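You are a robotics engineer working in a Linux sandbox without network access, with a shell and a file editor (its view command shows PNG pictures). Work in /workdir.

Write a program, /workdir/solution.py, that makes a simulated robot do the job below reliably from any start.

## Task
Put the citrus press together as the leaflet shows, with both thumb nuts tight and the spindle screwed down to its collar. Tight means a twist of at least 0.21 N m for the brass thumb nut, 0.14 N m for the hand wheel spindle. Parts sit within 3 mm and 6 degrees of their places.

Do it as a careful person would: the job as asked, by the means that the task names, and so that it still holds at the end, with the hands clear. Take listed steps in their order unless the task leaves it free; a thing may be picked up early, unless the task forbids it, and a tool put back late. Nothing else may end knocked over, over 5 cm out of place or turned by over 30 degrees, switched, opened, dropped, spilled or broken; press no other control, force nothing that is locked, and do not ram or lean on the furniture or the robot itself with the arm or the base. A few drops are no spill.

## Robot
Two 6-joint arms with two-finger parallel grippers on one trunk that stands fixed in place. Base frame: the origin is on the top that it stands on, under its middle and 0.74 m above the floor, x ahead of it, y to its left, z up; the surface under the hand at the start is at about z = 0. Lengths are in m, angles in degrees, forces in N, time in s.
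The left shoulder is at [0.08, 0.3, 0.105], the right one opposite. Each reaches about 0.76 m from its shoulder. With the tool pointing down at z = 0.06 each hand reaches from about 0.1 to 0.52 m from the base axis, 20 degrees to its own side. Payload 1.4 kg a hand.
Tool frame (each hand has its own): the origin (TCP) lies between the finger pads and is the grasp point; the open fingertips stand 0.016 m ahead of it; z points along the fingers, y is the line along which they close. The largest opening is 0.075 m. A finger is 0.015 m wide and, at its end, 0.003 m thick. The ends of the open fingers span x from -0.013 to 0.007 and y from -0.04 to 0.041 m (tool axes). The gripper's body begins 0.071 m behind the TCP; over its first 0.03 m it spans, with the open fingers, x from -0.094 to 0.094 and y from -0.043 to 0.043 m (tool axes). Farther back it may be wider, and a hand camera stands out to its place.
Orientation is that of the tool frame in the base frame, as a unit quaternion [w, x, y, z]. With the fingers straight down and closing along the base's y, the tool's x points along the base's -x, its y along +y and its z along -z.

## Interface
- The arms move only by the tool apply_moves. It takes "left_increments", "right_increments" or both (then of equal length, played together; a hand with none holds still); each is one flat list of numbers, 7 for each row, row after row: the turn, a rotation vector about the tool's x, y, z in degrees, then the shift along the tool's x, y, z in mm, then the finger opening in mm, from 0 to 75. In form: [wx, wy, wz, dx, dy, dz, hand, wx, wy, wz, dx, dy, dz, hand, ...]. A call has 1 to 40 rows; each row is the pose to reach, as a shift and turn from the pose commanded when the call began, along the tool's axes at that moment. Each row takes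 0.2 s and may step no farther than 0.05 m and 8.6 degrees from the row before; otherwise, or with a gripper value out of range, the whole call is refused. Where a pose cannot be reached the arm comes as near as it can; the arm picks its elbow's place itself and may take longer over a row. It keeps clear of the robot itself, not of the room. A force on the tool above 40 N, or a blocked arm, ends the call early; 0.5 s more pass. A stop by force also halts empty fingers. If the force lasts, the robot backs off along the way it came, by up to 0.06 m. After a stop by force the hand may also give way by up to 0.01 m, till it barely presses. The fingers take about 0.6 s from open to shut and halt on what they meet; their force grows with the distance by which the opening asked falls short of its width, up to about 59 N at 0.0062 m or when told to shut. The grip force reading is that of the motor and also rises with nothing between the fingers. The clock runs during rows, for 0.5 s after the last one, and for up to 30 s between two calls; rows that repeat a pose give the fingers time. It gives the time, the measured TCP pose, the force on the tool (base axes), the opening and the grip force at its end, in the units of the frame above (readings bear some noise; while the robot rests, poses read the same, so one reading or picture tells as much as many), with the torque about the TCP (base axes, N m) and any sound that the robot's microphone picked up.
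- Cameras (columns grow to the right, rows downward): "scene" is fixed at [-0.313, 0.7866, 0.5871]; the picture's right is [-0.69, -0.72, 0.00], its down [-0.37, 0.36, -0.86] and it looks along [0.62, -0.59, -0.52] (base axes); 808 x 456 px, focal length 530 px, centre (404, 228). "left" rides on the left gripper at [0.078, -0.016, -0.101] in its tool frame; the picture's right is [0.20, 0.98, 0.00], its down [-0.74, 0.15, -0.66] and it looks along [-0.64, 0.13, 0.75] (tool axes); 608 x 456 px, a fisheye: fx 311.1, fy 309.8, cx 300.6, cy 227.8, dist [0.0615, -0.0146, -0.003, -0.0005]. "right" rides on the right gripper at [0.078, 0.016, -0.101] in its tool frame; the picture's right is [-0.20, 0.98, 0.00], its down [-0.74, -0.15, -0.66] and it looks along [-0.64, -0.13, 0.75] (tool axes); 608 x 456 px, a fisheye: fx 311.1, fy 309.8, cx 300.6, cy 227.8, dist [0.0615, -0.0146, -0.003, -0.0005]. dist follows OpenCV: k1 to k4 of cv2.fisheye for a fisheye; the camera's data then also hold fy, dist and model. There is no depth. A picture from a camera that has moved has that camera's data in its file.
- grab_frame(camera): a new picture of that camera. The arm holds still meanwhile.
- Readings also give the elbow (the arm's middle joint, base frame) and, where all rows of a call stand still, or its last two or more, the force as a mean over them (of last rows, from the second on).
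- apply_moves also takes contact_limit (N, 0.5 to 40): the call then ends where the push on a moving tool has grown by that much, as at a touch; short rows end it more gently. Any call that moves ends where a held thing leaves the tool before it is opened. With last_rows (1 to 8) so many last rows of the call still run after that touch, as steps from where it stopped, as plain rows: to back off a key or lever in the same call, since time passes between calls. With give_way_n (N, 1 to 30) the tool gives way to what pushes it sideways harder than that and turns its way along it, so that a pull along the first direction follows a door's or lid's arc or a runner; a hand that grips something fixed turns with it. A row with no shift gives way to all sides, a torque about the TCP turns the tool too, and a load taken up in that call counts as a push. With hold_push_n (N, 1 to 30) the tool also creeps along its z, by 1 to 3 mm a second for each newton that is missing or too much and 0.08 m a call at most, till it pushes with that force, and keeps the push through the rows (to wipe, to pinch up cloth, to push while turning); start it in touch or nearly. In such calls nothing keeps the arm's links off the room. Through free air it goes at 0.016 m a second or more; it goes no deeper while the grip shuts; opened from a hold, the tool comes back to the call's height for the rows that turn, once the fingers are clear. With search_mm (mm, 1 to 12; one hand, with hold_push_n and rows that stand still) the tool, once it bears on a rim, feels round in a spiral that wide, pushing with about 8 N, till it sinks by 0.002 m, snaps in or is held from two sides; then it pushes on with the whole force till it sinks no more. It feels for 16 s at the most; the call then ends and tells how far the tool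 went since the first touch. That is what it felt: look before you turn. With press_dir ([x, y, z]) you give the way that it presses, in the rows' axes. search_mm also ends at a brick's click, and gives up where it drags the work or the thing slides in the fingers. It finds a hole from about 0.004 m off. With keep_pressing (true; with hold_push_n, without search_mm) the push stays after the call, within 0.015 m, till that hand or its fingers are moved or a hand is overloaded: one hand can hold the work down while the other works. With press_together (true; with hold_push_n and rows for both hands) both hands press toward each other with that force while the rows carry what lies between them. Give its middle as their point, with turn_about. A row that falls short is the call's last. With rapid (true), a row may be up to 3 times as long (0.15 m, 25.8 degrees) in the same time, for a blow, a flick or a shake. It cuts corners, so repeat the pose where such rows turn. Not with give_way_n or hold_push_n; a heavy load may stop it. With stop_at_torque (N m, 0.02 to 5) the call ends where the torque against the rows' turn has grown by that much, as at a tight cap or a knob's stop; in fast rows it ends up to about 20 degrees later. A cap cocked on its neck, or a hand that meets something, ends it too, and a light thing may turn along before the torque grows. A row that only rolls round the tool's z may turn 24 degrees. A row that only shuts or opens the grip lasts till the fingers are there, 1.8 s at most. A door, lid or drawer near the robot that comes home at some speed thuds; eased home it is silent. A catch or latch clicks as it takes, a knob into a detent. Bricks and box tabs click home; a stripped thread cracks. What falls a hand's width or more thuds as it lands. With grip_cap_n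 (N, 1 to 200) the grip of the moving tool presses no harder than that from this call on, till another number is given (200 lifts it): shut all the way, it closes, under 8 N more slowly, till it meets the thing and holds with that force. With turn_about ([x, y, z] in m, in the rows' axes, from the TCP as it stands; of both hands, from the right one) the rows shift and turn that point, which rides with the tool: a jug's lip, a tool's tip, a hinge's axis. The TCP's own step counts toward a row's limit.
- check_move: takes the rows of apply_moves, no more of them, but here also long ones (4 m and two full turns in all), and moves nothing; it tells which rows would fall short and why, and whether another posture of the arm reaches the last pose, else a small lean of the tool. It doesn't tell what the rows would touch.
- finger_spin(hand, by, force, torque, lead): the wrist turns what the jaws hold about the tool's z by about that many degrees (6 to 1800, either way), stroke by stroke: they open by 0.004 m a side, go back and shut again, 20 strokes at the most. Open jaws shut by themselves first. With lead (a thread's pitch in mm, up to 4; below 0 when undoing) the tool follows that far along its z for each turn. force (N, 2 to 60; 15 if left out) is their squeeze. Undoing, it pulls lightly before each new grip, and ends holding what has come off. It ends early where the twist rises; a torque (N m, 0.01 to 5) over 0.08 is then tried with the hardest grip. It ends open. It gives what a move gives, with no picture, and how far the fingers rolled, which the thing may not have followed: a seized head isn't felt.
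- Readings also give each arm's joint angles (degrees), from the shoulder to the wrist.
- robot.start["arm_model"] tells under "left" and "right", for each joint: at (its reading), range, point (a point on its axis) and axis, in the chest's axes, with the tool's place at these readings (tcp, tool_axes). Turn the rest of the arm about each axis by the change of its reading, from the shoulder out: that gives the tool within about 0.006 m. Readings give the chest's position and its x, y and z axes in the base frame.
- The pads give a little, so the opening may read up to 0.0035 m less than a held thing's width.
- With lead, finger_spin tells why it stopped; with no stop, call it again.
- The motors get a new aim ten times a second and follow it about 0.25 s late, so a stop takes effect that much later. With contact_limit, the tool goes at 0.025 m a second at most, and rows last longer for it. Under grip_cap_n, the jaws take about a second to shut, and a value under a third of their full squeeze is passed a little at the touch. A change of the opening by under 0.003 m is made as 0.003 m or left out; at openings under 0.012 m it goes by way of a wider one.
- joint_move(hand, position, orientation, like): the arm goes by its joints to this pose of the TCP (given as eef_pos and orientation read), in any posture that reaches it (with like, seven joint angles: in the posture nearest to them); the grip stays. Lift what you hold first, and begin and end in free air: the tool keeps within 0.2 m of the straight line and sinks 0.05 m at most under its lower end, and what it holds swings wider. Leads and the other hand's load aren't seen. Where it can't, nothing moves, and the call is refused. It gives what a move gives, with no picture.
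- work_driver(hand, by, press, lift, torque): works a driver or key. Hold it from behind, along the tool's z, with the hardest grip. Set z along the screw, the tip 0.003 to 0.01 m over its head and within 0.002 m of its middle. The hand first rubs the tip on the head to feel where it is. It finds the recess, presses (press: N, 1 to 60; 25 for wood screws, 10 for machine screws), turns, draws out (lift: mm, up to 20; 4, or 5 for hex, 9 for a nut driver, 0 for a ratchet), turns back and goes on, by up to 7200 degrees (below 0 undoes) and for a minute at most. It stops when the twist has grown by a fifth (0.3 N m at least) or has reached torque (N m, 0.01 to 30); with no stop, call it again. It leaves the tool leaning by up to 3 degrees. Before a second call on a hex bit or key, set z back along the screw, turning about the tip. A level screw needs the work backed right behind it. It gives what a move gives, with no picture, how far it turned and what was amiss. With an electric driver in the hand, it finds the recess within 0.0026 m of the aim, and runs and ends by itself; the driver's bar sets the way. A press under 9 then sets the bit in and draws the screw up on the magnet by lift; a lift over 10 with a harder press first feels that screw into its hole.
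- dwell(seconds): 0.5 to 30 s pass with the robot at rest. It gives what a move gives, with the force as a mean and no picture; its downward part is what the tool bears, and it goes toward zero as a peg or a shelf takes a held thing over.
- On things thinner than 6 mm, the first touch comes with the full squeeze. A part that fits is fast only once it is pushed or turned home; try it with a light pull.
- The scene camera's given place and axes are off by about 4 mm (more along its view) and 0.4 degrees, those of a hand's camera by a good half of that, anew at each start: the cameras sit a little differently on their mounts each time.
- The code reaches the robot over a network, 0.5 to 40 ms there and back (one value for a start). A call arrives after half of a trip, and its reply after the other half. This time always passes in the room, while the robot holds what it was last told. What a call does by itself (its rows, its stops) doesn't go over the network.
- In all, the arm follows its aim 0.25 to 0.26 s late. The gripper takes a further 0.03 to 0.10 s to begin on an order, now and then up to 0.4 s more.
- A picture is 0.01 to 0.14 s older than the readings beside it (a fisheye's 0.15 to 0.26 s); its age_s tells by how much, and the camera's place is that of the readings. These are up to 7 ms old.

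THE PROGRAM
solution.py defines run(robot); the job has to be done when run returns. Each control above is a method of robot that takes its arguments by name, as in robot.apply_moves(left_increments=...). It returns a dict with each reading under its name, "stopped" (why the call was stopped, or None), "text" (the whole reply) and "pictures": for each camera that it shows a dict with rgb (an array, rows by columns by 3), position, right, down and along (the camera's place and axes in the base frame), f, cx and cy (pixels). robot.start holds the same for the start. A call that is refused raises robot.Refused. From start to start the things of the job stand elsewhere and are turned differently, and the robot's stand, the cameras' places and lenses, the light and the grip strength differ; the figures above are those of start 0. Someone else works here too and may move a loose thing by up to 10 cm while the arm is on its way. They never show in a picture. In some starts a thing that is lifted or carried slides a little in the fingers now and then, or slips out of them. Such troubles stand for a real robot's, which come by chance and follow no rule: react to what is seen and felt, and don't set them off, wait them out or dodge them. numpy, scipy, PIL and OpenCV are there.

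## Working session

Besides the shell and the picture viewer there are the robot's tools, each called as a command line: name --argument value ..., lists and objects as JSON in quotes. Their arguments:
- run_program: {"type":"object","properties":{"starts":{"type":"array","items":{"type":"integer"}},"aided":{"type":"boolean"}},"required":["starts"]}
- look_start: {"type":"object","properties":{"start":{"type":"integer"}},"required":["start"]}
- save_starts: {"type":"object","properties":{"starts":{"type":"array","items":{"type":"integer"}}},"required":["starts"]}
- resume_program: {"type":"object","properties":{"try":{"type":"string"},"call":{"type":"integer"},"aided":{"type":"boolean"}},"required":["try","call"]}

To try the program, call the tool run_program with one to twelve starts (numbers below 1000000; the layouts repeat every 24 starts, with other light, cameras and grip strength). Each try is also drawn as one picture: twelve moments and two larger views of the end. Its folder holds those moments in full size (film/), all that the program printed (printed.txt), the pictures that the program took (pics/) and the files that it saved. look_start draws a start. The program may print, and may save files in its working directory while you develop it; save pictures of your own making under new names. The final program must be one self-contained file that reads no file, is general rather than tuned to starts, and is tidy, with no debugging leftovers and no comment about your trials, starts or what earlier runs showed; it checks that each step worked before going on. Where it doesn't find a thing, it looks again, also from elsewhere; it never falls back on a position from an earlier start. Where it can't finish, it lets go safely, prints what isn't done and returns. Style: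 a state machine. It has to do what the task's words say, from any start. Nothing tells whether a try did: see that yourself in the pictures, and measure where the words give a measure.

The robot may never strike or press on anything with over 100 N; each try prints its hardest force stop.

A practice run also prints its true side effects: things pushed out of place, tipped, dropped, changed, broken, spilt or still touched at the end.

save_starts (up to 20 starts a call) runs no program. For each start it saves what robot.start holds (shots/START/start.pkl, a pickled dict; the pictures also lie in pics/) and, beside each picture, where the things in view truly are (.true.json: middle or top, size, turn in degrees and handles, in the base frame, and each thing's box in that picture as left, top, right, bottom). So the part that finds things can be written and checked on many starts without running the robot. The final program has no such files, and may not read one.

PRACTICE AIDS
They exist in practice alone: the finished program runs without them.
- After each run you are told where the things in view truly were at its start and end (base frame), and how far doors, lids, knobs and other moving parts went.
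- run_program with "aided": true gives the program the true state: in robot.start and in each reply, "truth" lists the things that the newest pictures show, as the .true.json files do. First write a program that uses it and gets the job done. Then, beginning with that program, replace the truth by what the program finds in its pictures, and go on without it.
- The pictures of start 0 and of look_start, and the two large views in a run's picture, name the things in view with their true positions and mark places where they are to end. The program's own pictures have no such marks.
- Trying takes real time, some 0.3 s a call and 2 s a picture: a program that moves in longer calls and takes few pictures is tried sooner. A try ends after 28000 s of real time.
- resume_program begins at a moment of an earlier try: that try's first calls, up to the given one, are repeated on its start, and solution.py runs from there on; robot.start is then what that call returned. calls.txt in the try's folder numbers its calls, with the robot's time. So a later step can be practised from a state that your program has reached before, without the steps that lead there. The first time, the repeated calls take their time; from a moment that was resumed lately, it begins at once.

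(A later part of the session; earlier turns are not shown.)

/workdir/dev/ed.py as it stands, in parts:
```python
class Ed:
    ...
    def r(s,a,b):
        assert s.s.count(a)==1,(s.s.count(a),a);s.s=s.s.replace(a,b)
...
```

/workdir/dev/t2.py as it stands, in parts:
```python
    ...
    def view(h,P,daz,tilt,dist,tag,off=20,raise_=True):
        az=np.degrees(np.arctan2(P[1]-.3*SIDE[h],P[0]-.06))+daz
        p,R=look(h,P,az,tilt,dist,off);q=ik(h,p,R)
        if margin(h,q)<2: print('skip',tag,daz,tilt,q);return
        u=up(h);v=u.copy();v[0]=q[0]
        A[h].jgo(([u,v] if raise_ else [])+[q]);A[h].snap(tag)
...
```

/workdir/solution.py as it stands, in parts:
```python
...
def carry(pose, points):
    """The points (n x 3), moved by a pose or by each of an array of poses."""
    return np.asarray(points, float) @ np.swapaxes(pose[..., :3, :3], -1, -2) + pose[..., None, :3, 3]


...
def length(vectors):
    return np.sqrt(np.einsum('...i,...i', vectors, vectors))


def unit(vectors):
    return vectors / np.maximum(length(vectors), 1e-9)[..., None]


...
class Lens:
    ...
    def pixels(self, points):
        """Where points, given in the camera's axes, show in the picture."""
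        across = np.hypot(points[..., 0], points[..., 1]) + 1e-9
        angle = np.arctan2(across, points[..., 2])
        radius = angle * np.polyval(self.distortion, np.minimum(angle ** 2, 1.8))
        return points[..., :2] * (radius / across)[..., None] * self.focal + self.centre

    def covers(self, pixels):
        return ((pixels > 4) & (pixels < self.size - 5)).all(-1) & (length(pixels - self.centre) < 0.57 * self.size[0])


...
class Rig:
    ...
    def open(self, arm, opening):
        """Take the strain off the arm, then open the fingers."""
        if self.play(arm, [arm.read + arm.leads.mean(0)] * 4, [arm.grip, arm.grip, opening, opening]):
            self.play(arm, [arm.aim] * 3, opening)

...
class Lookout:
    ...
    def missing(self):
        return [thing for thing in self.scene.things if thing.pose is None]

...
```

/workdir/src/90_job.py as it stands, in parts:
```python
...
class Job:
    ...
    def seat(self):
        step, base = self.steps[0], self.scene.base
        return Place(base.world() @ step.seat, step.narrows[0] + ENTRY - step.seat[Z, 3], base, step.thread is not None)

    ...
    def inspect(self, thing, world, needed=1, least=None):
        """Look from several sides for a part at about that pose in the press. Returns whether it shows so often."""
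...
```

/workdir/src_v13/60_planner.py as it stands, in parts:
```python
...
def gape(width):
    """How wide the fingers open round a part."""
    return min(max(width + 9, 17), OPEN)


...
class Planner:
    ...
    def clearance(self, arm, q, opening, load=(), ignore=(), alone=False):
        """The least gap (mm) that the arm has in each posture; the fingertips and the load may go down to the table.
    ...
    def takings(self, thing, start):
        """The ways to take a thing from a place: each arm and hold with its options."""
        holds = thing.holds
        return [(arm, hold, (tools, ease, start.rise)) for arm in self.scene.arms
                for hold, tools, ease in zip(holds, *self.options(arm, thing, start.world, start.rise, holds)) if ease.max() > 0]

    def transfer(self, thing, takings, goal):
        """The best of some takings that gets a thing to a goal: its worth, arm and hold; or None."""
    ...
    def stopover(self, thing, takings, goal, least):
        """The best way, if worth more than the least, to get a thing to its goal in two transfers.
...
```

```bash
cd /workdir; cat src/30_arm.py
```

```text
# ---------------------------------------------------------------------------------------------
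# The arms: kinematics, calibration and bulk
# ---------------------------------------------------------------------------------------------
UPPER_ARM, FOREARM, FOREARM_RISE, WRIST_LINK = 264.0, 245.0, 60.0, 74.0
WRIST_TO_TOOL = turn(Y, 90) @ shift(44, 0, 166.3)
JOINT_AXES = (Z, Y, Y, Y, Z, X)
STIFFNESS = np.radians([80, 80, 80, 10, 10, 10])  # N m per degree
FRICTION = np.array([0.3, 0.6, 0.45, 0.65, 0.45, 0.35])  # degrees by which a moving joint trails
LINK_MASSES = ((1, 1.4, (0, 0, 132)), (2, 0.9, (147, 0, 91)), (3, 0.45, (74, 0, 50)), (4, 0.4, (0, 0, 0)),
               (5, 0.55, (70, 0, -8)))  # link, kg, centre

# What is calibrated for each arm, with its expected value and spread: each joint's zero, its sag
# per N m, its backlash, its passing error, and the twists of the arm's foot and of the camera.
ZERO, SAG, BACKLASH, PASSING, FOOT, MOUNT = (slice(i, i + 6) for i in range(0, 36, 6))
CALIBRATION, CALIBRATION_SPREAD = np.array([
    [(0, 0, 0, 0, 0, 0), (0.6, 0.7, 0.7, 2.8, 2.3, 2.8)],
    [(0.08, 0.05, 0.03, 0.24, 0.10, 0.03), (0.04, 0.02, 0.02, 0.08, 0.05, 0.03)],
    [(0.09, 0.06, 0, 0.05, 0.17, 0.07), (0.04, 0.04, 0.01, 0.08, 0.04, 0.04)],
    [(0, 0, 0, 0, 0, 0), (0.08, 0.06, 0.06, 0.12, 0.12, 0.12)],
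    [(0, -1, 0, 0, 0, -1.5), (0.3, 0.45, 0.2, 10, 5, 2.5)],
    [(0, 0, 0, 0, 0, 0), (0.25, 0.25, 0.25, 2, 2, 2)]]).transpose(1, 0, 2).reshape(2, -1)

OPEN = 75.0
FINGER_BALLS = np.array([(4.5, 1, 13.5, 2.5), (-5.5, 1, 13.5, 2.5), (1, 1, 4, 5), (-8, 1, 4, 5), (0, 4, -10, 7),
                         (-12, 4, -10, 7), (-23, 4, -12, 6), (-2, 9, -28, 10), (-20, 9, -28, 10), (-37, 8, -30, 9),
                         (-5, 12, -48, 13), (-28, 12, -48, 13), (-52, 12, -50, 13), (-76, 12, -58, 13),
                         (-5, 12, -66, 13)], float)
FINGER_SHAPE = Shape(
    Block([(x, y, 17) for x in (8.5, -9) for y in (-1, 4.5)] + [(x, y, -15) for x in (8.5, -40) for y in (-1, 8.5)]),
    Block([(x, y, -15) for x in (8.5, -40) for y in (-1, 8.5)]
          + [(x, y, z) for x in (8.5, -80) for y in (-1, 25.5) for z in (-55, -74)]))
PALM_SHAPE = Shape(box((-94, 9), (-48, 48), (-100, -63)))
LINK_BALLS = {3: [(74, 0, 65, 37), (39, 0, 45, 30), (0, 0, 0, 40)],
              2: [(x, 0, 60, 38) for x in (200, 160, 120, 80)] + [(30, 0, 40, 55), (0, 0, 0, 55)],
              1: [(0, 0, z, 42) for z in (200, 150, 100, 50)]}


def link_poses(root, q):
    """Poses of the six links and of the tool, for joint angles q (... x 6)."""
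    offsets = (shift(), shift(20), shift(z=UPPER_ARM) @ turn(Y, -90), shift(FOREARM, 0, FOREARM_RISE),
               shift(WRIST_LINK), shift())
    poses = [root]
    for joint, (offset, axis) in enumerate(zip(offsets, JOINT_AXES)):
        poses.append(poses[-1] @ offset @ turn(axis, q[..., joint]))
    return poses[1:] + [poses[-1] @ WRIST_TO_TOOL]


def joint_angles(root, tool):
    """The joint angles that give a tool pose (or each of an array); NaN where out of reach."""
    wrist = inverse(root) @ tool @ inverse(WRIST_TO_TOOL)
    swing = heading(wrist[..., :3, 3])
    wrist = turn(Z, -swing) @ wrist
    pitch = np.arctan2(-wrist[..., 2, 0], wrist[..., 0, 0])
    out = wrist[..., 0, 3] - 20 - WRIST_LINK * np.cos(pitch)
    up = wrist[..., 2, 3] + WRIST_LINK * np.sin(pitch)
    forearm = np.hypot(FOREARM, FOREARM_RISE)
    bend = (out ** 2 + up ** 2 - UPPER_ARM ** 2 - forearm ** 2) / (2 * UPPER_ARM * forearm)
    bend = np.arccos(np.where(np.abs(bend) <= 1, bend, np.nan))
    shoulder = np.arctan2(out, up) - np.arctan2(forearm * np.sin(bend), UPPER_ARM + forearm * np.cos(bend))
    elbow = bend + np.arctan2(FOREARM_RISE, FOREARM)
    return np.degrees(np.stack([np.radians(swing), shoulder, elbow, pitch - shoulder - elbow + np.pi / 2,
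                                np.arcsin(np.clip(wrist[..., 1, 0], -1, 1)),
                                np.arctan2(-wrist[..., 1, 2], wrist[..., 1, 1])], -1))


def joint_twists(links):
    """The twist in the base frame (6 x 6) that one degree of each joint gives."""
    return np.array([adjoint(link)[:, axis] for link, axis in zip(links, JOINT_AXES)]).T


def weight_torques(links):
    """The torque (N m) with which the arm's own weight loads each joint."""
    torques = np.zeros(links[0].shape[:-2] + (6,))
    for link, mass, centre in LINK_MASSES:
        centre = carry(links[link], [centre])[..., 0, :]
        for joint in range(1, link + 1):
            moment = np.cross(centre - links[joint][..., :3, 3], [0, 0, -0.00981 * mass])
            torques[..., joint] += (moment * links[joint][..., :3, JOINT_AXES[joint]]).sum(-1)
    return torques


def camera_pose(picture):
    axes = np.array([picture['right'], picture['down'], picture['along']]).T
    return pose_of(Rotation.from_matrix(axes).as_matrix(), 1000 * np.asarray(picture['position']))


class Lens:
    """A hand camera's fisheye."""

    def __init__(self, picture):
        self.focal = np.array([picture['f'], picture['fy']])
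        self.centre = np.array([picture['cx'], picture['cy']])
        self.distortion = np.r_[picture['dist'][::-1], 1]
        self.size = np.array(picture['rgb'].shape[1::-1])

    def pixels(self, points):
        """Where points, given in the camera's axes, show in the picture."""
        across = np.hypot(points[..., 0], points[..., 1]) + 1e-9
        angle = np.arctan2(across, points[..., 2])
        radius = angle * np.polyval(self.distortion, np.minimum(angle ** 2, 1.8))
        return points[..., :2] * (radius / across)[..., None] * self.focal + self.centre

    def covers(self, pixels):
        return ((pixels > 4) & (pixels < self.size - 5)).all(-1) & (length(pixels - self.centre) < 0.57 * self.size[0])


class Arm:
    """One arm: its readings, what it was told, and its true pose by the calibration so far.

    Joint angles named q are true ones; `read` and `aim` are as the robot reckons them.
    """

    def __init__(self, name, start, slot):
        self.name, self.side = name, 1 if name == 'left' else -1
        self.slot = slice(slot, slot + len(CALIBRATION))
        self.calibration = CALIBRATION.copy()
        chest = pose_of(np.array(start['chest axes']).T, 1000 * np.array(start['chest position']))
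        self.foot = chest @ shift(60, 300 * self.side, -105)
        self.drawn_root = self.foot @ shift(z=105)
        self.limits = np.array([(-135, 135), (-80, 110), (20, 172), (-88, 88), (-84, 84), (-118, 118)], float)
        self.take(start)
        self.aim, self.grip, self.load = self.read.copy(), OPEN, None
        self.ahead = []  # postures that it is about to take
        self.trail = [self.read]  # the postures by which it came
        self.aside = np.array([110 * self.side, 0, 55, 80, 0, 0], float)  # upright and turned outward
        self.leads = np.array([-FRICTION, FRICTION])  # how far ahead to aim a joint that goes down, or up
        self.lens = Lens(start['pictures'][name])
        self.drawn_mount = inverse(self.drawn_tool(self.read)) @ camera_pose(start['pictures'][name])
        camera = self.drawn_mount[:3, 3]
        self.hand_balls = np.array([(x, y, -82, 23) for x in (-14, -44, -74) for y in (-24, 24)]
                                   + [(-44, 0, z, 33) for z in (-115, -145, -175)]
                                   + [(x, camera[1] * x / 78, -120 + x / 7, 13) for x in (0, 25, 50)]
                                   + [(*(camera + [6, 0, -7]), 21)])

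    def take(self, reply):
        """Take over the readings; the joint angles are refined by the finer reading of the TCP."""
        angles = reply[self.name + '_joint angles']
        read = np.array([-self.side * angles[0], angles[1], angles[3], angles[4], self.side * (angles[5] - 90),
                         -self.side * angles[6]])
        links = link_poses(self.drawn_root, read)
        slopes = (adjoint(shift(*-links[-1][:3, 3])) @ joint_twists(links))[3:]
        missing = 1000 * np.array(reply[self.name + '_eef_pos']) - links[-1][:3, 3]
        self.read = read + slopes.T @ np.linalg.solve(slopes @ slopes.T + np.eye(3), missing)
        self.opening = 1000 * reply[self.name + '_opening']
        self.force, self.torque = np.array(reply[self.name + '_force']), np.array(reply[self.name + '_ft_torque'])

    def drawn_tool(self, read):
        return link_poses(self.drawn_root, read)[-1]

    def error_terms(self, read, lag):
        """What each joint's zero, sag, backlash and passing error add to its reading."""
        torque = weight_torques(link_poses(self.drawn_root, read)) - STIFFNESS * lag
        return np.stack([np.ones_like(torque), torque, np.tanh(torque / 0.1), np.ones_like(torque)], -2)

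    def joint_error(self, read, lag=0.0):
        return (self.error_terms(read, lag) * self.calibration[:FOOT.start].reshape(4, 6)).sum(-2)

    def reading_for(self, q):
        return q - self.joint_error(q - self.calibration[ZERO])

    @property
    def q(self):
        return self.read + self.joint_error(self.read, self.aim - self.read)

    @property
    def root(self):
        return self.foot @ twisted(self.calibration[FOOT]) @ shift(z=105)

    @property
    def mount(self):
        return self.drawn_mount @ twisted(self.calibration[MOUNT])

    def tool(self, q=None):
        return link_poses(self.root, self.q if q is None else q)[-1]

    def solve(self, tool):
        return joint_angles(self.root, tool)

    def yielding(self, q):
        """By how many degrees the joints must be aimed ahead for the tool to push down with 1 N."""
        links = link_poses(self.root, q)
        return -np.degrees((adjoint(shift(*-links[-1][:3, 3])) @ joint_twists(links))[3 + Z]) / 1000 / STIFFNESS

    def bias(self, q):
        """By how many degrees a resting joint must be aimed ahead, above all to bear the load."""
        return self.leads.mean(0) - (self.load.kind.weight * self.yielding(q) if self.load else 0)

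    def leeway(self, q):
        """How many degrees the nearest joint is from its limit."""
        read = q - self.calibration[ZERO]
        room = np.minimum(np.minimum(read, q + 2) - self.limits[:, 0], self.limits[:, 1] - np.maximum(read, q - 2))
        out = 20 + UPPER_ARM * np.sin(np.radians(q[..., 1])) + FOREARM * np.sin(np.radians(q[..., 1] + q[..., 2]))
        out += WRIST_LINK * np.sin(np.radians(q[..., 1:4].sum(-1))) - FOREARM_RISE * np.cos(np.radians(q[..., 1] + q[..., 2]))
        return np.nan_to_num(np.minimum(room.min(-1), (out - 50) / 4), nan=-90)

    def hand(self, opening):
        """Balls (centre in the tool's axes, and radius) that fill the fingers and the rest of the hand."""
        finger = FINGER_BALLS + [0, opening / 2, 0, 0]
        return np.vstack([finger, finger * [1, -1, 1, 1], self.hand_balls])

    def balls(self, q, opening, load=()):
        """Centres (n x k x 3) and radii of balls that fill a load, the hand and the arm, in this order."""
        links = link_poses(self.root, np.atleast_2d(q))
        sets = [(links[-1], np.vstack([np.reshape(load, (-1, 4)), self.hand(opening)]))]
        sets += [(links[link], np.array(balls, float)) for link, balls in LINK_BALLS.items()]
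        return (np.concatenate([carry(pose, balls[:, :3]) for pose, balls in sets], 1),
                np.concatenate([balls[:, 3] for _, balls in sets]))

    def body_gap(self, q):
        """The gap between the hand and the robot's body as the robot guards it: by its readings, with open fingers."""
        links, hand = link_poses(shift(z=105), np.atleast_2d(q) - self.calibration[ZERO]), self.hand(OPEN)
        x, y, z = np.moveaxis(carry(links[-1], hand[:, :3]), -1, 0)
        across, sideways, up = np.moveaxis(carry(inverse(links[1]) @ links[-1], hand[:, :3]), -1, 0)
        from_middle = np.abs(y + 300 * self.side)
        capsules = ((across, sideways, up, 43), (across, sideways, up - np.clip(up, 0, UPPER_ARM), 35),
                    (x + 60, from_middle, np.maximum(z - 200, 0), 34),
                    (*np.maximum([np.abs(x) - 19, np.abs(from_middle - 300) - 96, z - 51], 0), 12))
        return (np.min([np.sqrt(a * a + b * b + c * c) - radius for a, b, c, radius in capsules], 0) - hand[:, 3]).min(1)


def hand_shapes(tool, opening):
    """The palm and the fingers as (shape, pose) pairs."""
    return [(PALM_SHAPE, tool), (FINGER_SHAPE, tool @ shift(y=opening / 2)),
            (FINGER_SHAPE, tool @ shift(y=-opening / 2) @ np.diag([1.0, -1, 1, 1]))]
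```

```bash
cd /workdir; python3 - <<'E'
exec(open('dev/ed.py').read())
with Ed('src/50_scene.py') as e:
    e.r("""        shown = view.lens.covers(view.lens.pixels(carry(relative, points))) & (length(np.cross(unit(points - eye), directions)) > 0.25)
""","""        shown = view.lens.covers(view.lens.pixels(carry(relative, points)))
        shown &= length(np.cross(unit(points - eye), directions)) > 0.25
""")
with Ed('src/60_planner.py') as e:
    e.r("""            if self.clearance(arm, q, opening, ignore=[thing]).min() >= min(self.clearance(arm, q, gape(width), ignore=[thing]).min(), 6):
""","""            gap, usual = (self.clearance(arm, q, each, ignore=[thing]).min() for each in (opening, gape(width)))
            if gap >= min(usual, 6):
""")
    e.r("""            plans = [(plan[0], thing, *plan[1:], None) for thing in starts if (plan := self.transfer(thing, takings[thing], goal))]
""","""            plans = [(plan[0], thing, *plan[1:], None) for thing in starts
                     if (plan := self.transfer(thing, takings[thing], goal))]
""")
    e.r("""                plans += [(plan[0], thing, *plan[1:]) for thing in starts if (plan := self.stopover(thing, takings[thing], goal, direct))]
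""","""                plans += [(plan[0], thing, *plan[1:]) for thing in starts
                          if (plan := self.stopover(thing, takings[thing], goal, direct))]
""")
with Ed('src/90_job.py') as e:
    e.r("""            if attempt and missing and missing[0].astray and self.inspect(missing[0], self.seat().world, 2, 0.42 - 0.02 * attempt):
""","""            fallen = attempt and missing and missing[0].astray
            if fallen and self.inspect(missing[0], self.seat().world, 2, 0.42 - 0.02 * attempt):
""")
E
./build.sh; mkdir -p /tmp/w; cd /tmp/w; time python3 /workdir/dev/fake2.py 12 13 2>&1 | tail -20; cd /workdir; grep -n "dbg\|truth" solution.py; tail -5 solution.py; rm -rf src_v14; cp -r src src_v14; cp solution.py src_v14/solution_final.py.txt
```

```text
2532 solution.py
The press is put together.
The press is put together.


def run(robot):
    job = Job(robot)
    job.run(job.get_up)
real	0m28.398s
user	0m29.211s
sys	0m0.511s
```

run_program --starts '[120,121,122,123,124,125,126,127,128,129,130,131]' --aided false

```text
start 120: the program ran to its end; ended at 1883 s after 662 calls; force stops 0; side effects: none; picture: runs/025_start120/film.png
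truly, at the start (base frame, m): press base middle [0.307, 0.029, 0.121], turned -95.0 degrees; steel juice cup middle [0.166, 0.151, 0.025], turned 4.0 degrees; yellow pulp sieve middle [0.282, 0.266, 0.013], turned -61.0 degrees; funnel cradle middle [0.167, 0.446, 0.006], turned -10.0 degrees; press funnel middle [0.138, -0.082, 0.022], turned -130.0 degrees; orange reamer cone middle [0.458, 0.072, 0.021], turned -145.0 degrees; press dome middle [0.346, -0.336, 0.029], turned 41.0 degrees; green yoke middle [0.417, 0.273, 0.007], turned -109.0 degrees; long black sleeve middle [0.419, -0.08, 0.055], turned -89.0 degrees; long black sleeve middle [0.42, -0.132, 0.055], turned -89.0 degrees; hand wheel spindle middle [0.22, -0.296, 0.016], turned -31.0 degrees; brass thumb nut middle [0.125, 0.09, 0.008], turned 0.0 degrees; brass thumb nut middle [0.589, 0.008, 0.008], turned 73.0 degrees; beech peg board middle [0.42, -0.142, 0.025], turned -89.0 degrees; leaflet middle [0.585, 0.399, 0.133], turned -93.0 degrees
truly, at the end (base frame, m): press base middle [0.307, 0.029, 0.121], turned -95.0 degrees; steel juice cup middle [0.307, 0.029, 0.043], turned -17.0 degrees; yellow pulp sieve middle [0.306, 0.028, 0.067], turned -96.0 degrees; funnel cradle middle [0.307, 0.028, 0.118], turned 85.0 degrees; press funnel middle [0.306, 0.028, 0.118], turned -65.0 degrees; orange reamer cone middle [0.307, 0.028, 0.147], turned -157.0 degrees; press dome middle [0.306, 0.026, 0.159], turned 179.0 degrees; green yoke middle [0.307, 0.03, 0.221], turned 85.0 degrees; long black sleeve middle [0.3, -0.043, 0.169], turned -103.0 degrees; long black sleeve middle [0.313, 0.101, 0.169], turned -47.0 degrees; hand wheel spindle middle [0.307, 0.03, 0.229], turned 75.0 degrees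; brass thumb nut middle [0.313, 0.101, 0.236], turned 109.0 degrees; brass thumb nut middle [0.3, -0.043, 0.236], turned 110.0 degrees
grasp: the left arm was stopped (stopped in row 6 (left hand): the held thing left the tool; the commanded pose is now the measured one)
Looking again for the yoke.
Looking again for the spindle.
reach: there is no room for the hand at the spindle
Looking again for the spindle.
grasp: the right arm was stopped (stopped in row 6 (right hand): the held thing left the tool; the commanded pose is now the measured one)
Looking again for the spindle.
Looking again for the spindle.
The press is put together.

start 121: the program ran to its end; ended at 1783 s after 644 calls; force stops 0; side effects: none; picture: runs/025_start121/film.png
truly, at the start (base frame, m): press base middle [0.434, 0.142, 0.121], turned -13.0 degrees; steel juice cup middle [0.218, 0.3, 0.025], turned 153.0 degrees; yellow pulp sieve middle [0.155, 0.162, 0.013], turned -33.0 degrees; funnel cradle middle [0.335, 0.364, 0.006], turned 79.0 degrees; press funnel middle [0.272, 0.2, 0.022], turned 7.0 degrees; press dome middle [0.28, -0.277, 0.029], turned 61.0 degrees; green yoke middle [0.434, 0.544, 0.007], turned -92.0 degrees; long black sleeve middle [0.488, -0.038, 0.055], turned -108.0 degrees; long black sleeve middle [0.472, -0.088, 0.055], turned -108.0 degrees; hand wheel spindle middle [0.315, 0.01, 0.016], turned -124.0 degrees; brass thumb nut middle [0.327, -0.115, 0.008], turned 162.0 degrees; brass thumb nut middle [0.087, 0.001, 0.008], turned 86.0 degrees; beech peg board middle [0.469, -0.097, 0.025], turned -108.0 degrees; leaflet middle [0.587, 0.456, 0.133], turned -91.0 degrees
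truly, at the end (base frame, m): press base middle [0.434, 0.142, 0.121], turned -13.0 degrees; steel juice cup middle [0.434, 0.142, 0.043], turned 125.0 degrees; yellow pulp sieve middle [0.434, 0.143, 0.067], turned -173.0 degrees; funnel cradle middle [0.434, 0.142, 0.118], turned -14.0 degrees; press funnel middle [0.433, 0.142, 0.118], turned -16.0 degrees; press dome middle [0.435, 0.141, 0.159], turned 152.0 degrees; green yoke middle [0.433, 0.142, 0.221], turned 166.0 degrees; long black sleeve middle [0.503, 0.126, 0.169], turned -104.0 degrees; long black sleeve middle [0.363, 0.159, 0.169], turned -105.0 degrees; hand wheel spindle middle [0.433, 0.142, 0.229], turned -100.0 degrees; brass thumb nut middle [0.364, 0.159, 0.236], turned -147.0 degrees; brass thumb nut middle [0.504, 0.125, 0.236], turned -149.0 degrees
The press is put together.

start 122: the program ran to its end; ended at 1631 s after 579 calls; force stops 0; side effects: none; picture: runs/025_start122/film.png
truly, at the start (base frame, m): press base middle [0.246, 0.007, 0.121], turned -180.0 degrees; steel juice cup middle [0.187, 0.243, 0.025], turned -99.0 degrees; yellow pulp sieve middle [0.201, 0.368, 0.013], turned 15.0 degrees; funnel cradle middle [0.32, 0.323, 0.006], turned -88.0 degrees; press funnel middle [0.292, -0.126, 0.022], turned -63.0 degrees; orange reamer cone middle [0.014, -0.126, 0.021], turned 92.0 degrees; press dome middle [0.247, -0.274, 0.029], turned 121.0 degrees; green yoke middle [0.426, 0.382, 0.007], turned 97.0 degrees; long black sleeve middle [0.404, -0.034, 0.055], turned -95.0 degrees; long black sleeve middle [0.4, -0.086, 0.055], turned -95.0 degrees; hand wheel spindle middle [0.463, 0.098, 0.016], turned 85.0 degrees; brass thumb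 nut middle [0.269, 0.105, 0.008], turned -91.0 degrees; brass thumb nut middle [0.498, 0.0, 0.008], turned 57.0 degrees; leaflet middle [0.569, 0.351, 0.133], turned -91.0 degrees; beech peg board middle [0.399, -0.096, 0.025], turned -95.0 degrees
truly, at the end (base frame, m): press base middle [0.246, 0.007, 0.121], turned -180.0 degrees; steel juice cup middle [0.246, 0.006, 0.043], turned -76.0 degrees; yellow pulp sieve middle [0.246, 0.006, 0.067], turned -112.0 degrees; funnel cradle middle [0.246, 0.007, 0.118], turned 180.0 degrees; press funnel middle [0.246, 0.007, 0.118], turned -104.0 degrees; press dome middle [0.246, 0.007, 0.159], turned -134.0 degrees; green yoke middle [0.246, 0.008, 0.221], turned 0.0 degrees; long black sleeve middle [0.318, 0.007, 0.169], turned -120.0 degrees; long black sleeve middle [0.174, 0.007, 0.169], turned -44.0 degrees; hand wheel spindle middle [0.246, 0.008, 0.229], turned 164.0 degrees; brass thumb nut middle [0.318, 0.007, 0.236], turned -28.0 degrees; brass thumb nut middle [0.174, 0.007, 0.236], turned 46.0 degrees
grasp: the fingers have not closed on the dome as they should
The press is put together.

start 123: the program ran to its end; ended at 1673 s after 570 calls; force stops 0; side effects: none; picture: runs/025_start123/film.png
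truly, at the start (base frame, m): press base middle [0.324, -0.065, 0.121], turned 95.0 degrees; steel juice cup middle [0.17, -0.054, 0.025], turned 85.0 degrees; yellow pulp sieve middle [0.168, 0.095, 0.013], turned -14.0 degrees; funnel cradle middle [0.291, 0.157, 0.006], turned -99.0 degrees; press funnel middle [0.165, -0.193, 0.022], turned 168.0 degrees; orange reamer cone middle [0.375, -0.276, 0.021], turned -68.0 degrees; press dome middle [0.214, -0.526, 0.029], turned 4.0 degrees; green yoke middle [0.439, 0.122, 0.007], turned 88.0 degrees; long black sleeve middle [0.482, -0.326, 0.055], turned -98.0 degrees; long black sleeve middle [0.474, -0.378, 0.055], turned -98.0 degrees; hand wheel spindle middle [0.534, -0.496, 0.016], turned -6.0 degrees; brass thumb nut middle [0.339, -0.471, 0.008], turned -29.0 degrees; brass thumb nut middle [0.518, -0.157, 0.008], turned 140.0 degrees; beech peg board middle [0.473, -0.388, 0.025], turned -98.0 degrees; leaflet middle [0.589, 0.17, 0.133], turned -90.0 degrees; gold top knob middle [0.42, 0.545, 0.022], turned 90.0 degrees
truly, at the end (base frame, m): press base middle [0.324, -0.065, 0.121], turned 95.0 degrees; steel juice cup middle [0.324, -0.065, 0.043], turned -120.0 degrees; yellow pulp sieve middle [0.324, -0.065, 0.067], turned -61.0 degrees; funnel cradle middle [0.324, -0.065, 0.118], turned -86.0 degrees; press funnel middle [0.324, -0.066, 0.118], turned -125.0 degrees; orange reamer cone middle [0.323, -0.065, 0.147], turned -56.0 degrees; press dome middle [0.323, -0.065, 0.159], turned 46.0 degrees; green yoke middle [0.323, -0.065, 0.221], turned 95.0 degrees; long black sleeve middle [0.317, 0.006, 0.169], turned -10.0 degrees; long black sleeve middle [0.33, -0.137, 0.169], turned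 5.0 degrees; hand wheel spindle middle [0.323, -0.065, 0.229], turned -152.0 degrees; brass thumb nut middle [0.33, -0.137, 0.236], turned -132.0 degrees; brass thumb nut middle [0.318, 0.007, 0.236], turned 144.0 degrees; blue tasting glass middle [0.23, 0.575, 0.033], turned 90.0 degrees; green tasting glass middle [0.23, 0.67, 0.033], turned 90.0 degrees
grasp: the right arm was stopped (stopped in row 7 (right hand): the held thing left the tool; the commanded pose is now the measured one)
Looking again for the nut.
Looking again for the nut.
The press is put together.

start 124: the program ran to its end; ended at 1901 s after 651 calls; force stops 0; side effects: none; picture: runs/025_start124/film.png
truly, at the start (base frame, m): press base middle [0.428, 0.25, 0.121], turned 168.0 degrees; steel juice cup middle [0.37, 0.088, 0.025], turned 137.0 degrees; yellow pulp sieve middle [0.488, 0.486, 0.013], turned 64.0 degrees; funnel cradle middle [0.601, 0.391, 0.006], turned -130.0 degrees; press funnel middle [0.193, 0.034, 0.022], turned 139.0 degrees; orange reamer cone middle [0.53, 0.006, 0.021], turned 26.0 degrees; press dome middle [0.056, -0.109, 0.029], turned 132.0 degrees; green yoke middle [0.677, 0.263, 0.007], turned -151.0 degrees; long black sleeve middle [0.341, -0.035, 0.055], turned -125.0 degrees; long black sleeve middle [0.311, -0.077, 0.055], turned -125.0 degrees; hand wheel spindle middle [0.355, -0.157, 0.016], turned -84.0 degrees; brass thumb nut middle [0.075, 0.157, 0.008], turned -73.0 degrees; brass thumb nut middle [0.297, 0.146, 0.008], turned 9.0 degrees; beech peg board middle [0.305, -0.085, 0.025], turned -125.0 degrees
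truly, at the end (base frame, m): press base middle [0.428, 0.25, 0.121], turned 168.0 degrees; steel juice cup middle [0.428, 0.251, 0.043], turned -46.0 degrees; yellow pulp sieve middle [0.427, 0.25, 0.067], turned 42.0 degrees; funnel cradle middle [0.429, 0.25, 0.118], turned 168.0 degrees; press funnel middle [0.428, 0.251, 0.118], turned -171.0 degrees; orange reamer cone middle [0.428, 0.25, 0.147], turned -1.0 degrees; press dome middle [0.429, 0.249, 0.159], turned -129.0 degrees; green yoke middle [0.428, 0.25, 0.221], turned 167.0 degrees; long black sleeve middle [0.358, 0.267, 0.169], turned -73.0 degrees; long black sleeve middle [0.498, 0.235, 0.169], turned -78.0 degrees; hand wheel spindle middle [0.428, 0.25, 0.229], turned 102.0 degrees; brass thumb nut middle [0.498, 0.235, 0.236], turned -85.0 degrees; brass thumb nut middle [0.358, 0.266, 0.236], turned -14.0 degrees
Looking again for the dome.
grasp: the right arm was stopped (stopped in row 10 (right hand): the held thing left the tool; the commanded pose is now the measured one)
Looking again for the spindle.
The press is put together.

start 125: the program ran to its end; ended at 1930 s after 674 calls; force stops 0; side effects: none; picture: runs/025_start125/film.png
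truly, at the start (base frame, m): press base middle [0.486, 0.036, 0.121], turned -34.0 degrees; steel juice cup middle [0.299, 0.143, 0.025], turned 115.0 degrees; yellow pulp sieve middle [0.551, 0.172, 0.013], turned 148.0 degrees; funnel cradle middle [0.58, 0.374, 0.006], turned -111.0 degrees; press funnel middle [0.366, 0.317, 0.022], turned -17.0 degrees; orange reamer cone middle [0.047, 0.101, 0.021], turned 168.0 degrees; press dome middle [0.335, -0.08, 0.029], turned -169.0 degrees; green yoke middle [0.671, 0.273, 0.007], turned -126.0 degrees; long black sleeve middle [0.241, 0.066, 0.055], turned -113.0 degrees; long black sleeve middle [0.221, 0.018, 0.055], turned -113.0 degrees; hand wheel spindle middle [0.248, -0.175, 0.016], turned -29.0 degrees; brass thumb nut middle [0.068, -0.169, 0.008], turned -45.0 degrees; brass thumb nut middle [0.425, -0.063, 0.008], turned -116.0 degrees; beech peg board middle [0.217, 0.009, 0.025], turned -113.0 degrees; leaflet middle [0.808, 0.186, 0.133], turned -137.0 degrees
truly, at the end (base frame, m): press base middle [0.486, 0.036, 0.121], turned -34.0 degrees; steel juice cup middle [0.486, 0.036, 0.043], turned 140.0 degrees; yellow pulp sieve middle [0.487, 0.036, 0.067], turned 174.0 degrees; funnel cradle middle [0.485, 0.036, 0.118], turned 146.0 degrees; press funnel middle [0.484, 0.037, 0.118], turned -124.0 degrees; press dome middle [0.482, 0.037, 0.159], turned -173.0 degrees; green yoke middle [0.486, 0.036, 0.221], turned 146.0 degrees; long black sleeve middle [0.426, 0.076, 0.169], turned -109.0 degrees; long black sleeve middle [0.547, -0.004, 0.169], turned 139.0 degrees; hand wheel spindle middle [0.486, 0.036, 0.229], turned -72.0 degrees; brass thumb nut middle [0.426, 0.076, 0.236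], turned 33.0 degrees; brass thumb nut middle [0.546, -0.004, 0.236], turned -99.0 degrees
grasp: the left arm was stopped (stopped in row 8 (left hand): the held thing left the tool; the commanded pose is now the measured one)
Looking again for the dome.
The press is put together.

start 126: the program ran to its end; ended at 1854 s after 647 calls; force stops 0; side effects: none; picture: runs/025_start126/film.png
truly, at the start (base frame, m): press base middle [0.317, 0.231, 0.121], turned -104.0 degrees; steel juice cup middle [0.174, 0.331, 0.025], turned -154.0 degrees; yellow pulp sieve middle [0.137, 0.448, 0.013], turned 107.0 degrees; funnel cradle middle [0.33, 0.44, 0.006], turned -90.0 degrees; press funnel middle [0.143, 0.008, 0.022], turned 20.0 degrees; orange reamer cone middle [0.072, -0.097, 0.021], turned -83.0 degrees; press dome middle [0.299, 0.049, 0.029], turned -80.0 degrees; green yoke middle [0.41, 0.471, 0.007], turned -87.0 degrees; long black sleeve middle [0.539, 0.076, 0.055], turned -119.0 degrees; long black sleeve middle [0.514, 0.03, 0.055], turned -119.0 degrees; hand wheel spindle middle [0.328, -0.26, 0.016], turned -60.0 degrees; brass thumb nut middle [0.293, -0.138, 0.008], turned -54.0 degrees; brass thumb nut middle [0.491, 0.163, 0.008], turned -151.0 degrees; leaflet middle [0.564, 0.422, 0.133], turned -93.0 degrees; beech peg board middle [0.509, 0.022, 0.025], turned -119.0 degrees
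truly, at the end (base frame, m): press base middle [0.317, 0.231, 0.121], turned -104.0 degrees; steel juice cup middle [0.318, 0.23, 0.043], turned 132.0 degrees; yellow pulp sieve middle [0.317, 0.231, 0.067], turned -19.0 degrees; funnel cradle middle [0.316, 0.231, 0.118], turned -104.0 degrees; press funnel middle [0.317, 0.231, 0.118], turned 97.0 degrees; press dome middle [0.316, 0.23, 0.159], turned -94.0 degrees; green yoke middle [0.317, 0.232, 0.221], turned 76.0 degrees; long black sleeve middle [0.298, 0.161, 0.169], turned -135.0 degrees; long black sleeve middle [0.335, 0.3, 0.169], turned -111.0 degrees; hand wheel spindle middle [0.317, 0.232, 0.229], turned -172.0 degrees; brass thumb nut middle [0.299, 0.161, 0.236], turned 180.0 degrees; brass thumb nut middle [0.335, 0.301, 0.236], turned 174.0 degrees
Looking again for the sieve.
grasp: the left arm was stopped (stopped in row 9 (left hand): the held thing left the tool; the commanded pose is now the measured one)
Looking again for the nut.
Looking again for the nut.
grasp: the right arm was stopped (stopped in row 9 (right hand): the held thing left the tool; the commanded pose is now the measured one)
Looking again for the spindle.
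The press is put together.

start 127: the program ran to its end; ended at 1581 s after 561 calls; force stops 0; side effects: none; picture: runs/025_start127/film.png
truly, at the start (base frame, m): press base middle [0.311, 0.098, 0.121], turned -89.0 degrees; steel juice cup middle [0.19, 0.216, 0.025], turned 135.0 degrees; yellow pulp sieve middle [0.199, 0.473, 0.013], turned 37.0 degrees; funnel cradle middle [0.353, 0.351, 0.006], turned -92.0 degrees; press funnel middle [0.543, -0.075, 0.022], turned -45.0 degrees; orange reamer cone middle [0.122, 0.061, 0.021], turned -85.0 degrees; press dome middle [0.277, -0.399, 0.029], turned 151.0 degrees; green yoke middle [0.451, 0.444, 0.007], turned 93.0 degrees; long black sleeve middle [0.364, -0.131, 0.055], turned -80.0 degrees; long black sleeve middle [0.373, -0.182, 0.055], turned -80.0 degrees; hand wheel spindle middle [0.44, 0.041, 0.016], turned -11.0 degrees; brass thumb nut middle [0.213, 0.036, 0.008], turned -8.0 degrees; brass thumb nut middle [0.232, -0.269, 0.008], turned 24.0 degrees; beech peg board middle [0.374, -0.192, 0.025], turned -80.0 degrees; leaflet middle [0.587, 0.355, 0.133], turned -90.0 degrees
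truly, at the end (base frame, m): press base middle [0.311, 0.098, 0.121], turned -89.0 degrees; steel juice cup middle [0.31, 0.099, 0.043], turned 23.0 degrees; yellow pulp sieve middle [0.311, 0.098, 0.067], turned -22.0 degrees; funnel cradle middle [0.31, 0.098, 0.118], turned -89.0 degrees; press funnel middle [0.311, 0.098, 0.118], turned -65.0 degrees; press dome middle [0.311, 0.098, 0.159], turned -57.0 degrees; green yoke middle [0.31, 0.098, 0.221], turned 90.0 degrees; long black sleeve middle [0.31, 0.17, 0.169], turned -81.0 degrees; long black sleeve middle [0.312, 0.026, 0.169], turned 15.0 degrees; hand wheel spindle middle [0.31, 0.098, 0.229], turned -78.0 degrees; brass thumb nut middle [0.31, 0.17, 0.236], turned -1.0 degrees; brass thumb nut middle [0.312, 0.026, 0.236], turned 132.0 degrees
The press is put together.

start 128: the program ran to its end; ended at 1644 s after 566 calls; force stops 0; side effects: none; picture: runs/025_start128/film.png
truly, at the start (base frame, m): press base middle [0.372, 0.182, 0.121], turned -90.0 degrees; steel juice cup middle [0.27, 0.344, 0.025], turned -161.0 degrees; yellow pulp sieve middle [0.223, 0.12, 0.013], turned -11.0 degrees; funnel cradle middle [0.096, 0.498, 0.006], turned -5.0 degrees; press funnel middle [0.23, 0.229, 0.022], turned -123.0 degrees; orange reamer cone middle [0.243, -0.113, 0.021], turned 74.0 degrees; press dome middle [0.356, -0.257, 0.029], turned -106.0 degrees; green yoke middle [0.387, 0.492, 0.007], turned -82.0 degrees; long black sleeve middle [0.457, 0.029, 0.055], turned -94.0 degrees; long black sleeve middle [0.453, -0.023, 0.055], turned -94.0 degrees; hand wheel spindle middle [0.515, -0.017, 0.015], turned -174.0 degrees; brass thumb nut middle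 [0.179, 0.023, 0.008], turned -18.0 degrees; brass thumb nut middle [0.257, -0.031, 0.008], turned -173.0 degrees; leaflet middle [0.561, 0.502, 0.133], turned -88.0 degrees; beech peg board middle [0.452, -0.032, 0.025], turned -94.0 degrees
truly, at the end (base frame, m): press base middle [0.371, 0.182, 0.121], turned -90.0 degrees; steel juice cup middle [0.371, 0.182, 0.043], turned -125.0 degrees; yellow pulp sieve middle [0.372, 0.182, 0.067], turned 25.0 degrees; funnel cradle middle [0.371, 0.182, 0.118], turned -90.0 degrees; press funnel middle [0.371, 0.182, 0.118], turned -155.0 degrees; orange reamer cone middle [0.37, 0.182, 0.147], turned 178.0 degrees; press dome middle [0.371, 0.182, 0.159], turned -16.0 degrees; green yoke middle [0.37, 0.182, 0.221], turned -90.0 degrees; long black sleeve middle [0.372, 0.253, 0.169], turned -8.0 degrees; long black sleeve middle [0.37, 0.11, 0.169], turned -99.0 degrees; hand wheel spindle middle [0.37, 0.182, 0.229], turned -77.0 degrees; brass thumb nut middle [0.372, 0.254, 0.236], turned 96.0 degrees; brass thumb nut middle [0.371, 0.11, 0.236], turned 167.0 degrees
Looking again for the funnel.
The press is put together.

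start 129: the program ran to its end; ended at 1802 s after 602 calls; force stops 0; side effects: none; picture: runs/025_start129/film.png
truly, at the start (base frame, m): press base middle [0.35, 0.085, 0.121], turned -133.0 degrees; steel juice cup middle [0.432, -0.054, 0.025], turned 139.0 degrees; yellow pulp sieve middle [0.236, 0.185, 0.013], turned -132.0 degrees; funnel cradle middle [0.284, 0.405, 0.006], turned 37.0 degrees; press funnel middle [0.142, 0.112, 0.022], turned -57.0 degrees; orange reamer cone middle [0.194, 0.017, 0.021], turned 121.0 degrees; press dome middle [0.11, -0.117, 0.029], turned 124.0 degrees; green yoke middle [0.546, 0.255, 0.007], turned -149.0 degrees; long black sleeve middle [0.387, -0.171, 0.055], turned -163.0 degrees; long black sleeve middle [0.337, -0.186, 0.055], turned -163.0 degrees; hand wheel spindle middle [0.206, -0.214, 0.016], turned -94.0 degrees; brass thumb nut middle [-0.113, -0.091, 0.008], turned -31.0 degrees; brass thumb nut middle [0.296, 0.23, 0.008], turned -61.0 degrees; beech peg board middle [0.327, -0.188, 0.025], turned -163.0 degrees; leaflet middle [0.767, 0.161, 0.133], turned -130.0 degrees
truly, at the end (base frame, m): press base middle [0.35, 0.085, 0.121], turned -133.0 degrees; steel juice cup middle [0.35, 0.085, 0.043], turned 170.0 degrees; yellow pulp sieve middle [0.35, 0.084, 0.067], turned -138.0 degrees; funnel cradle middle [0.35, 0.084, 0.118], turned 47.0 degrees; press funnel middle [0.349, 0.083, 0.118], turned -160.0 degrees; press dome middle [0.348, 0.082, 0.159], turned 50.0 degrees; green yoke middle [0.349, 0.084, 0.221], turned -134.0 degrees; long black sleeve middle [0.399, 0.137, 0.169], turned -118.0 degrees; long black sleeve middle [0.3, 0.032, 0.169],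 turned -177.0 degrees; hand wheel spindle middle [0.349, 0.084, 0.229], turned 103.0 degrees; brass thumb nut middle [0.3, 0.032, 0.236], turned -120.0 degrees; brass thumb nut middle [0.399, 0.137, 0.236], turned -114.0 degrees
Looking again for the spindle.
The press is put together.

start 130: the program ran to its end; ended at 1653 s after 574 calls; force stops 0; side effects: none; picture: runs/025_start130/film.png
truly, at the start (base frame, m): press base middle [0.344, -0.13, 0.121], turned 74.0 degrees; steel juice cup middle [0.13, -0.037, 0.025], turned 138.0 degrees; yellow pulp sieve middle [0.159, 0.135, 0.013], turned -31.0 degrees; funnel cradle middle [0.344, 0.173, 0.006], turned -83.0 degrees; press funnel middle [0.126, -0.42, 0.022], turned 63.0 degrees; orange reamer cone middle [0.421, -0.51, 0.021], turned 150.0 degrees; press dome middle [0.245, -0.521, 0.029], turned 122.0 degrees; green yoke middle [0.429, 0.104, 0.007], turned -88.0 degrees; long black sleeve middle [0.414, -0.298, 0.055], turned -106.0 degrees; long black sleeve middle [0.4, -0.348, 0.055], turned -106.0 degrees; hand wheel spindle middle [0.477, -0.277, 0.016], turned -136.0 degrees; brass thumb nut middle [0.295, -0.301, 0.008], turned 163.0 degrees; brass thumb nut middle [0.217, -0.349, 0.008], turned 115.0 degrees; beech peg board middle [0.397, -0.358, 0.025], turned -106.0 degrees; leaflet middle [0.579, 0.132, 0.133], turned -95.0 degrees; gold top knob middle [0.42, 0.545, 0.022], turned 90.0 degrees
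truly, at the end (base frame, m): press base middle [0.344, -0.13, 0.121], turned 74.0 degrees; steel juice cup middle [0.345, -0.13, 0.043], turned 152.0 degrees; yellow pulp sieve middle [0.345, -0.131, 0.067], turned -136.0 degrees; funnel cradle middle [0.343, -0.13, 0.118], turned -106.0 degrees; press funnel middle [0.344, -0.13, 0.118], turned 147.0 degrees; press dome middle [0.344, -0.129, 0.159], turned -174.0 degrees; green yoke middle [0.343, -0.13, 0.221], turned -106.0 degrees; long black sleeve middle [0.363, -0.061, 0.169], turned -54.0 degrees; long black sleeve middle [0.323, -0.199, 0.169], turned -46.0 degrees; hand wheel spindle middle [0.343, -0.13, 0.229], turned -180.0 degrees; brass thumb nut middle [0.363, -0.06, 0.236], turned 153.0 degrees; brass thumb nut middle [0.324, -0.199, 0.236], turned -140.0 degrees
Looking again for the dome.
The press is put together.

start 131: the program ran to its end; ended at 1872 s after 679 calls; force stops 0; side effects: none; picture: runs/025_start131/film.png
truly, at the start (base frame, m): press base middle [0.239, 0.181, 0.121], turned -49.0 degrees; steel juice cup middle [0.185, 0.435, 0.025], turned -155.0 degrees; yellow pulp sieve middle [0.3, 0.462, 0.013], turned -8.0 degrees; funnel cradle middle [0.14, 0.603, 0.006], turned 6.0 degrees; press funnel middle [0.499, 0.289, 0.022], turned 23.0 degrees; orange reamer cone middle [0.239, 0.006, 0.021], turned -90.0 degrees; press dome middle [0.112, -0.145, 0.029], turned 52.0 degrees; green yoke middle [0.368, 0.674, 0.007], turned 108.0 degrees; long black sleeve middle [0.558, 0.132, 0.055], turned -116.0 degrees; long black sleeve middle [0.535, 0.085, 0.055], turned -116.0 degrees; hand wheel spindle middle [0.569, 0.037, 0.016], turned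 82.0 degrees; brass thumb nut middle [0.375, -0.022, 0.008], turned 106.0 degrees; brass thumb nut middle [0.447, -0.059, 0.008], turned 166.0 degrees; beech peg board middle [0.531, 0.076, 0.025], turned -116.0 degrees; leaflet middle [0.591, 0.576, 0.133], turned -91.0 degrees
truly, at the end (base frame, m): press base middle [0.239, 0.181, 0.121], turned -49.0 degrees; steel juice cup middle [0.239, 0.182, 0.043], turned 141.0 degrees; yellow pulp sieve middle [0.239, 0.181, 0.067], turned 48.0 degrees; funnel cradle middle [0.239, 0.18, 0.118], turned -49.0 degrees; press funnel middle [0.239, 0.181, 0.118], turned 17.0 degrees; press dome middle [0.239, 0.181, 0.159], turned 110.0 degrees; green yoke middle [0.238, 0.181, 0.221], turned -50.0 degrees; long black sleeve middle [0.286, 0.126, 0.169], turned -132.0 degrees; long black sleeve middle [0.192, 0.236, 0.169], turned -26.0 degrees; hand wheel spindle middle [0.238, 0.181, 0.229], turned -42.0 degrees; brass thumb nut middle [0.192, 0.235, 0.236], turned 157.0 degrees; brass thumb nut middle [0.286, 0.126, 0.236], turned 128.0 degrees
Looking again for the spindle.
Looking again for the spindle.
The press is put together.
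```

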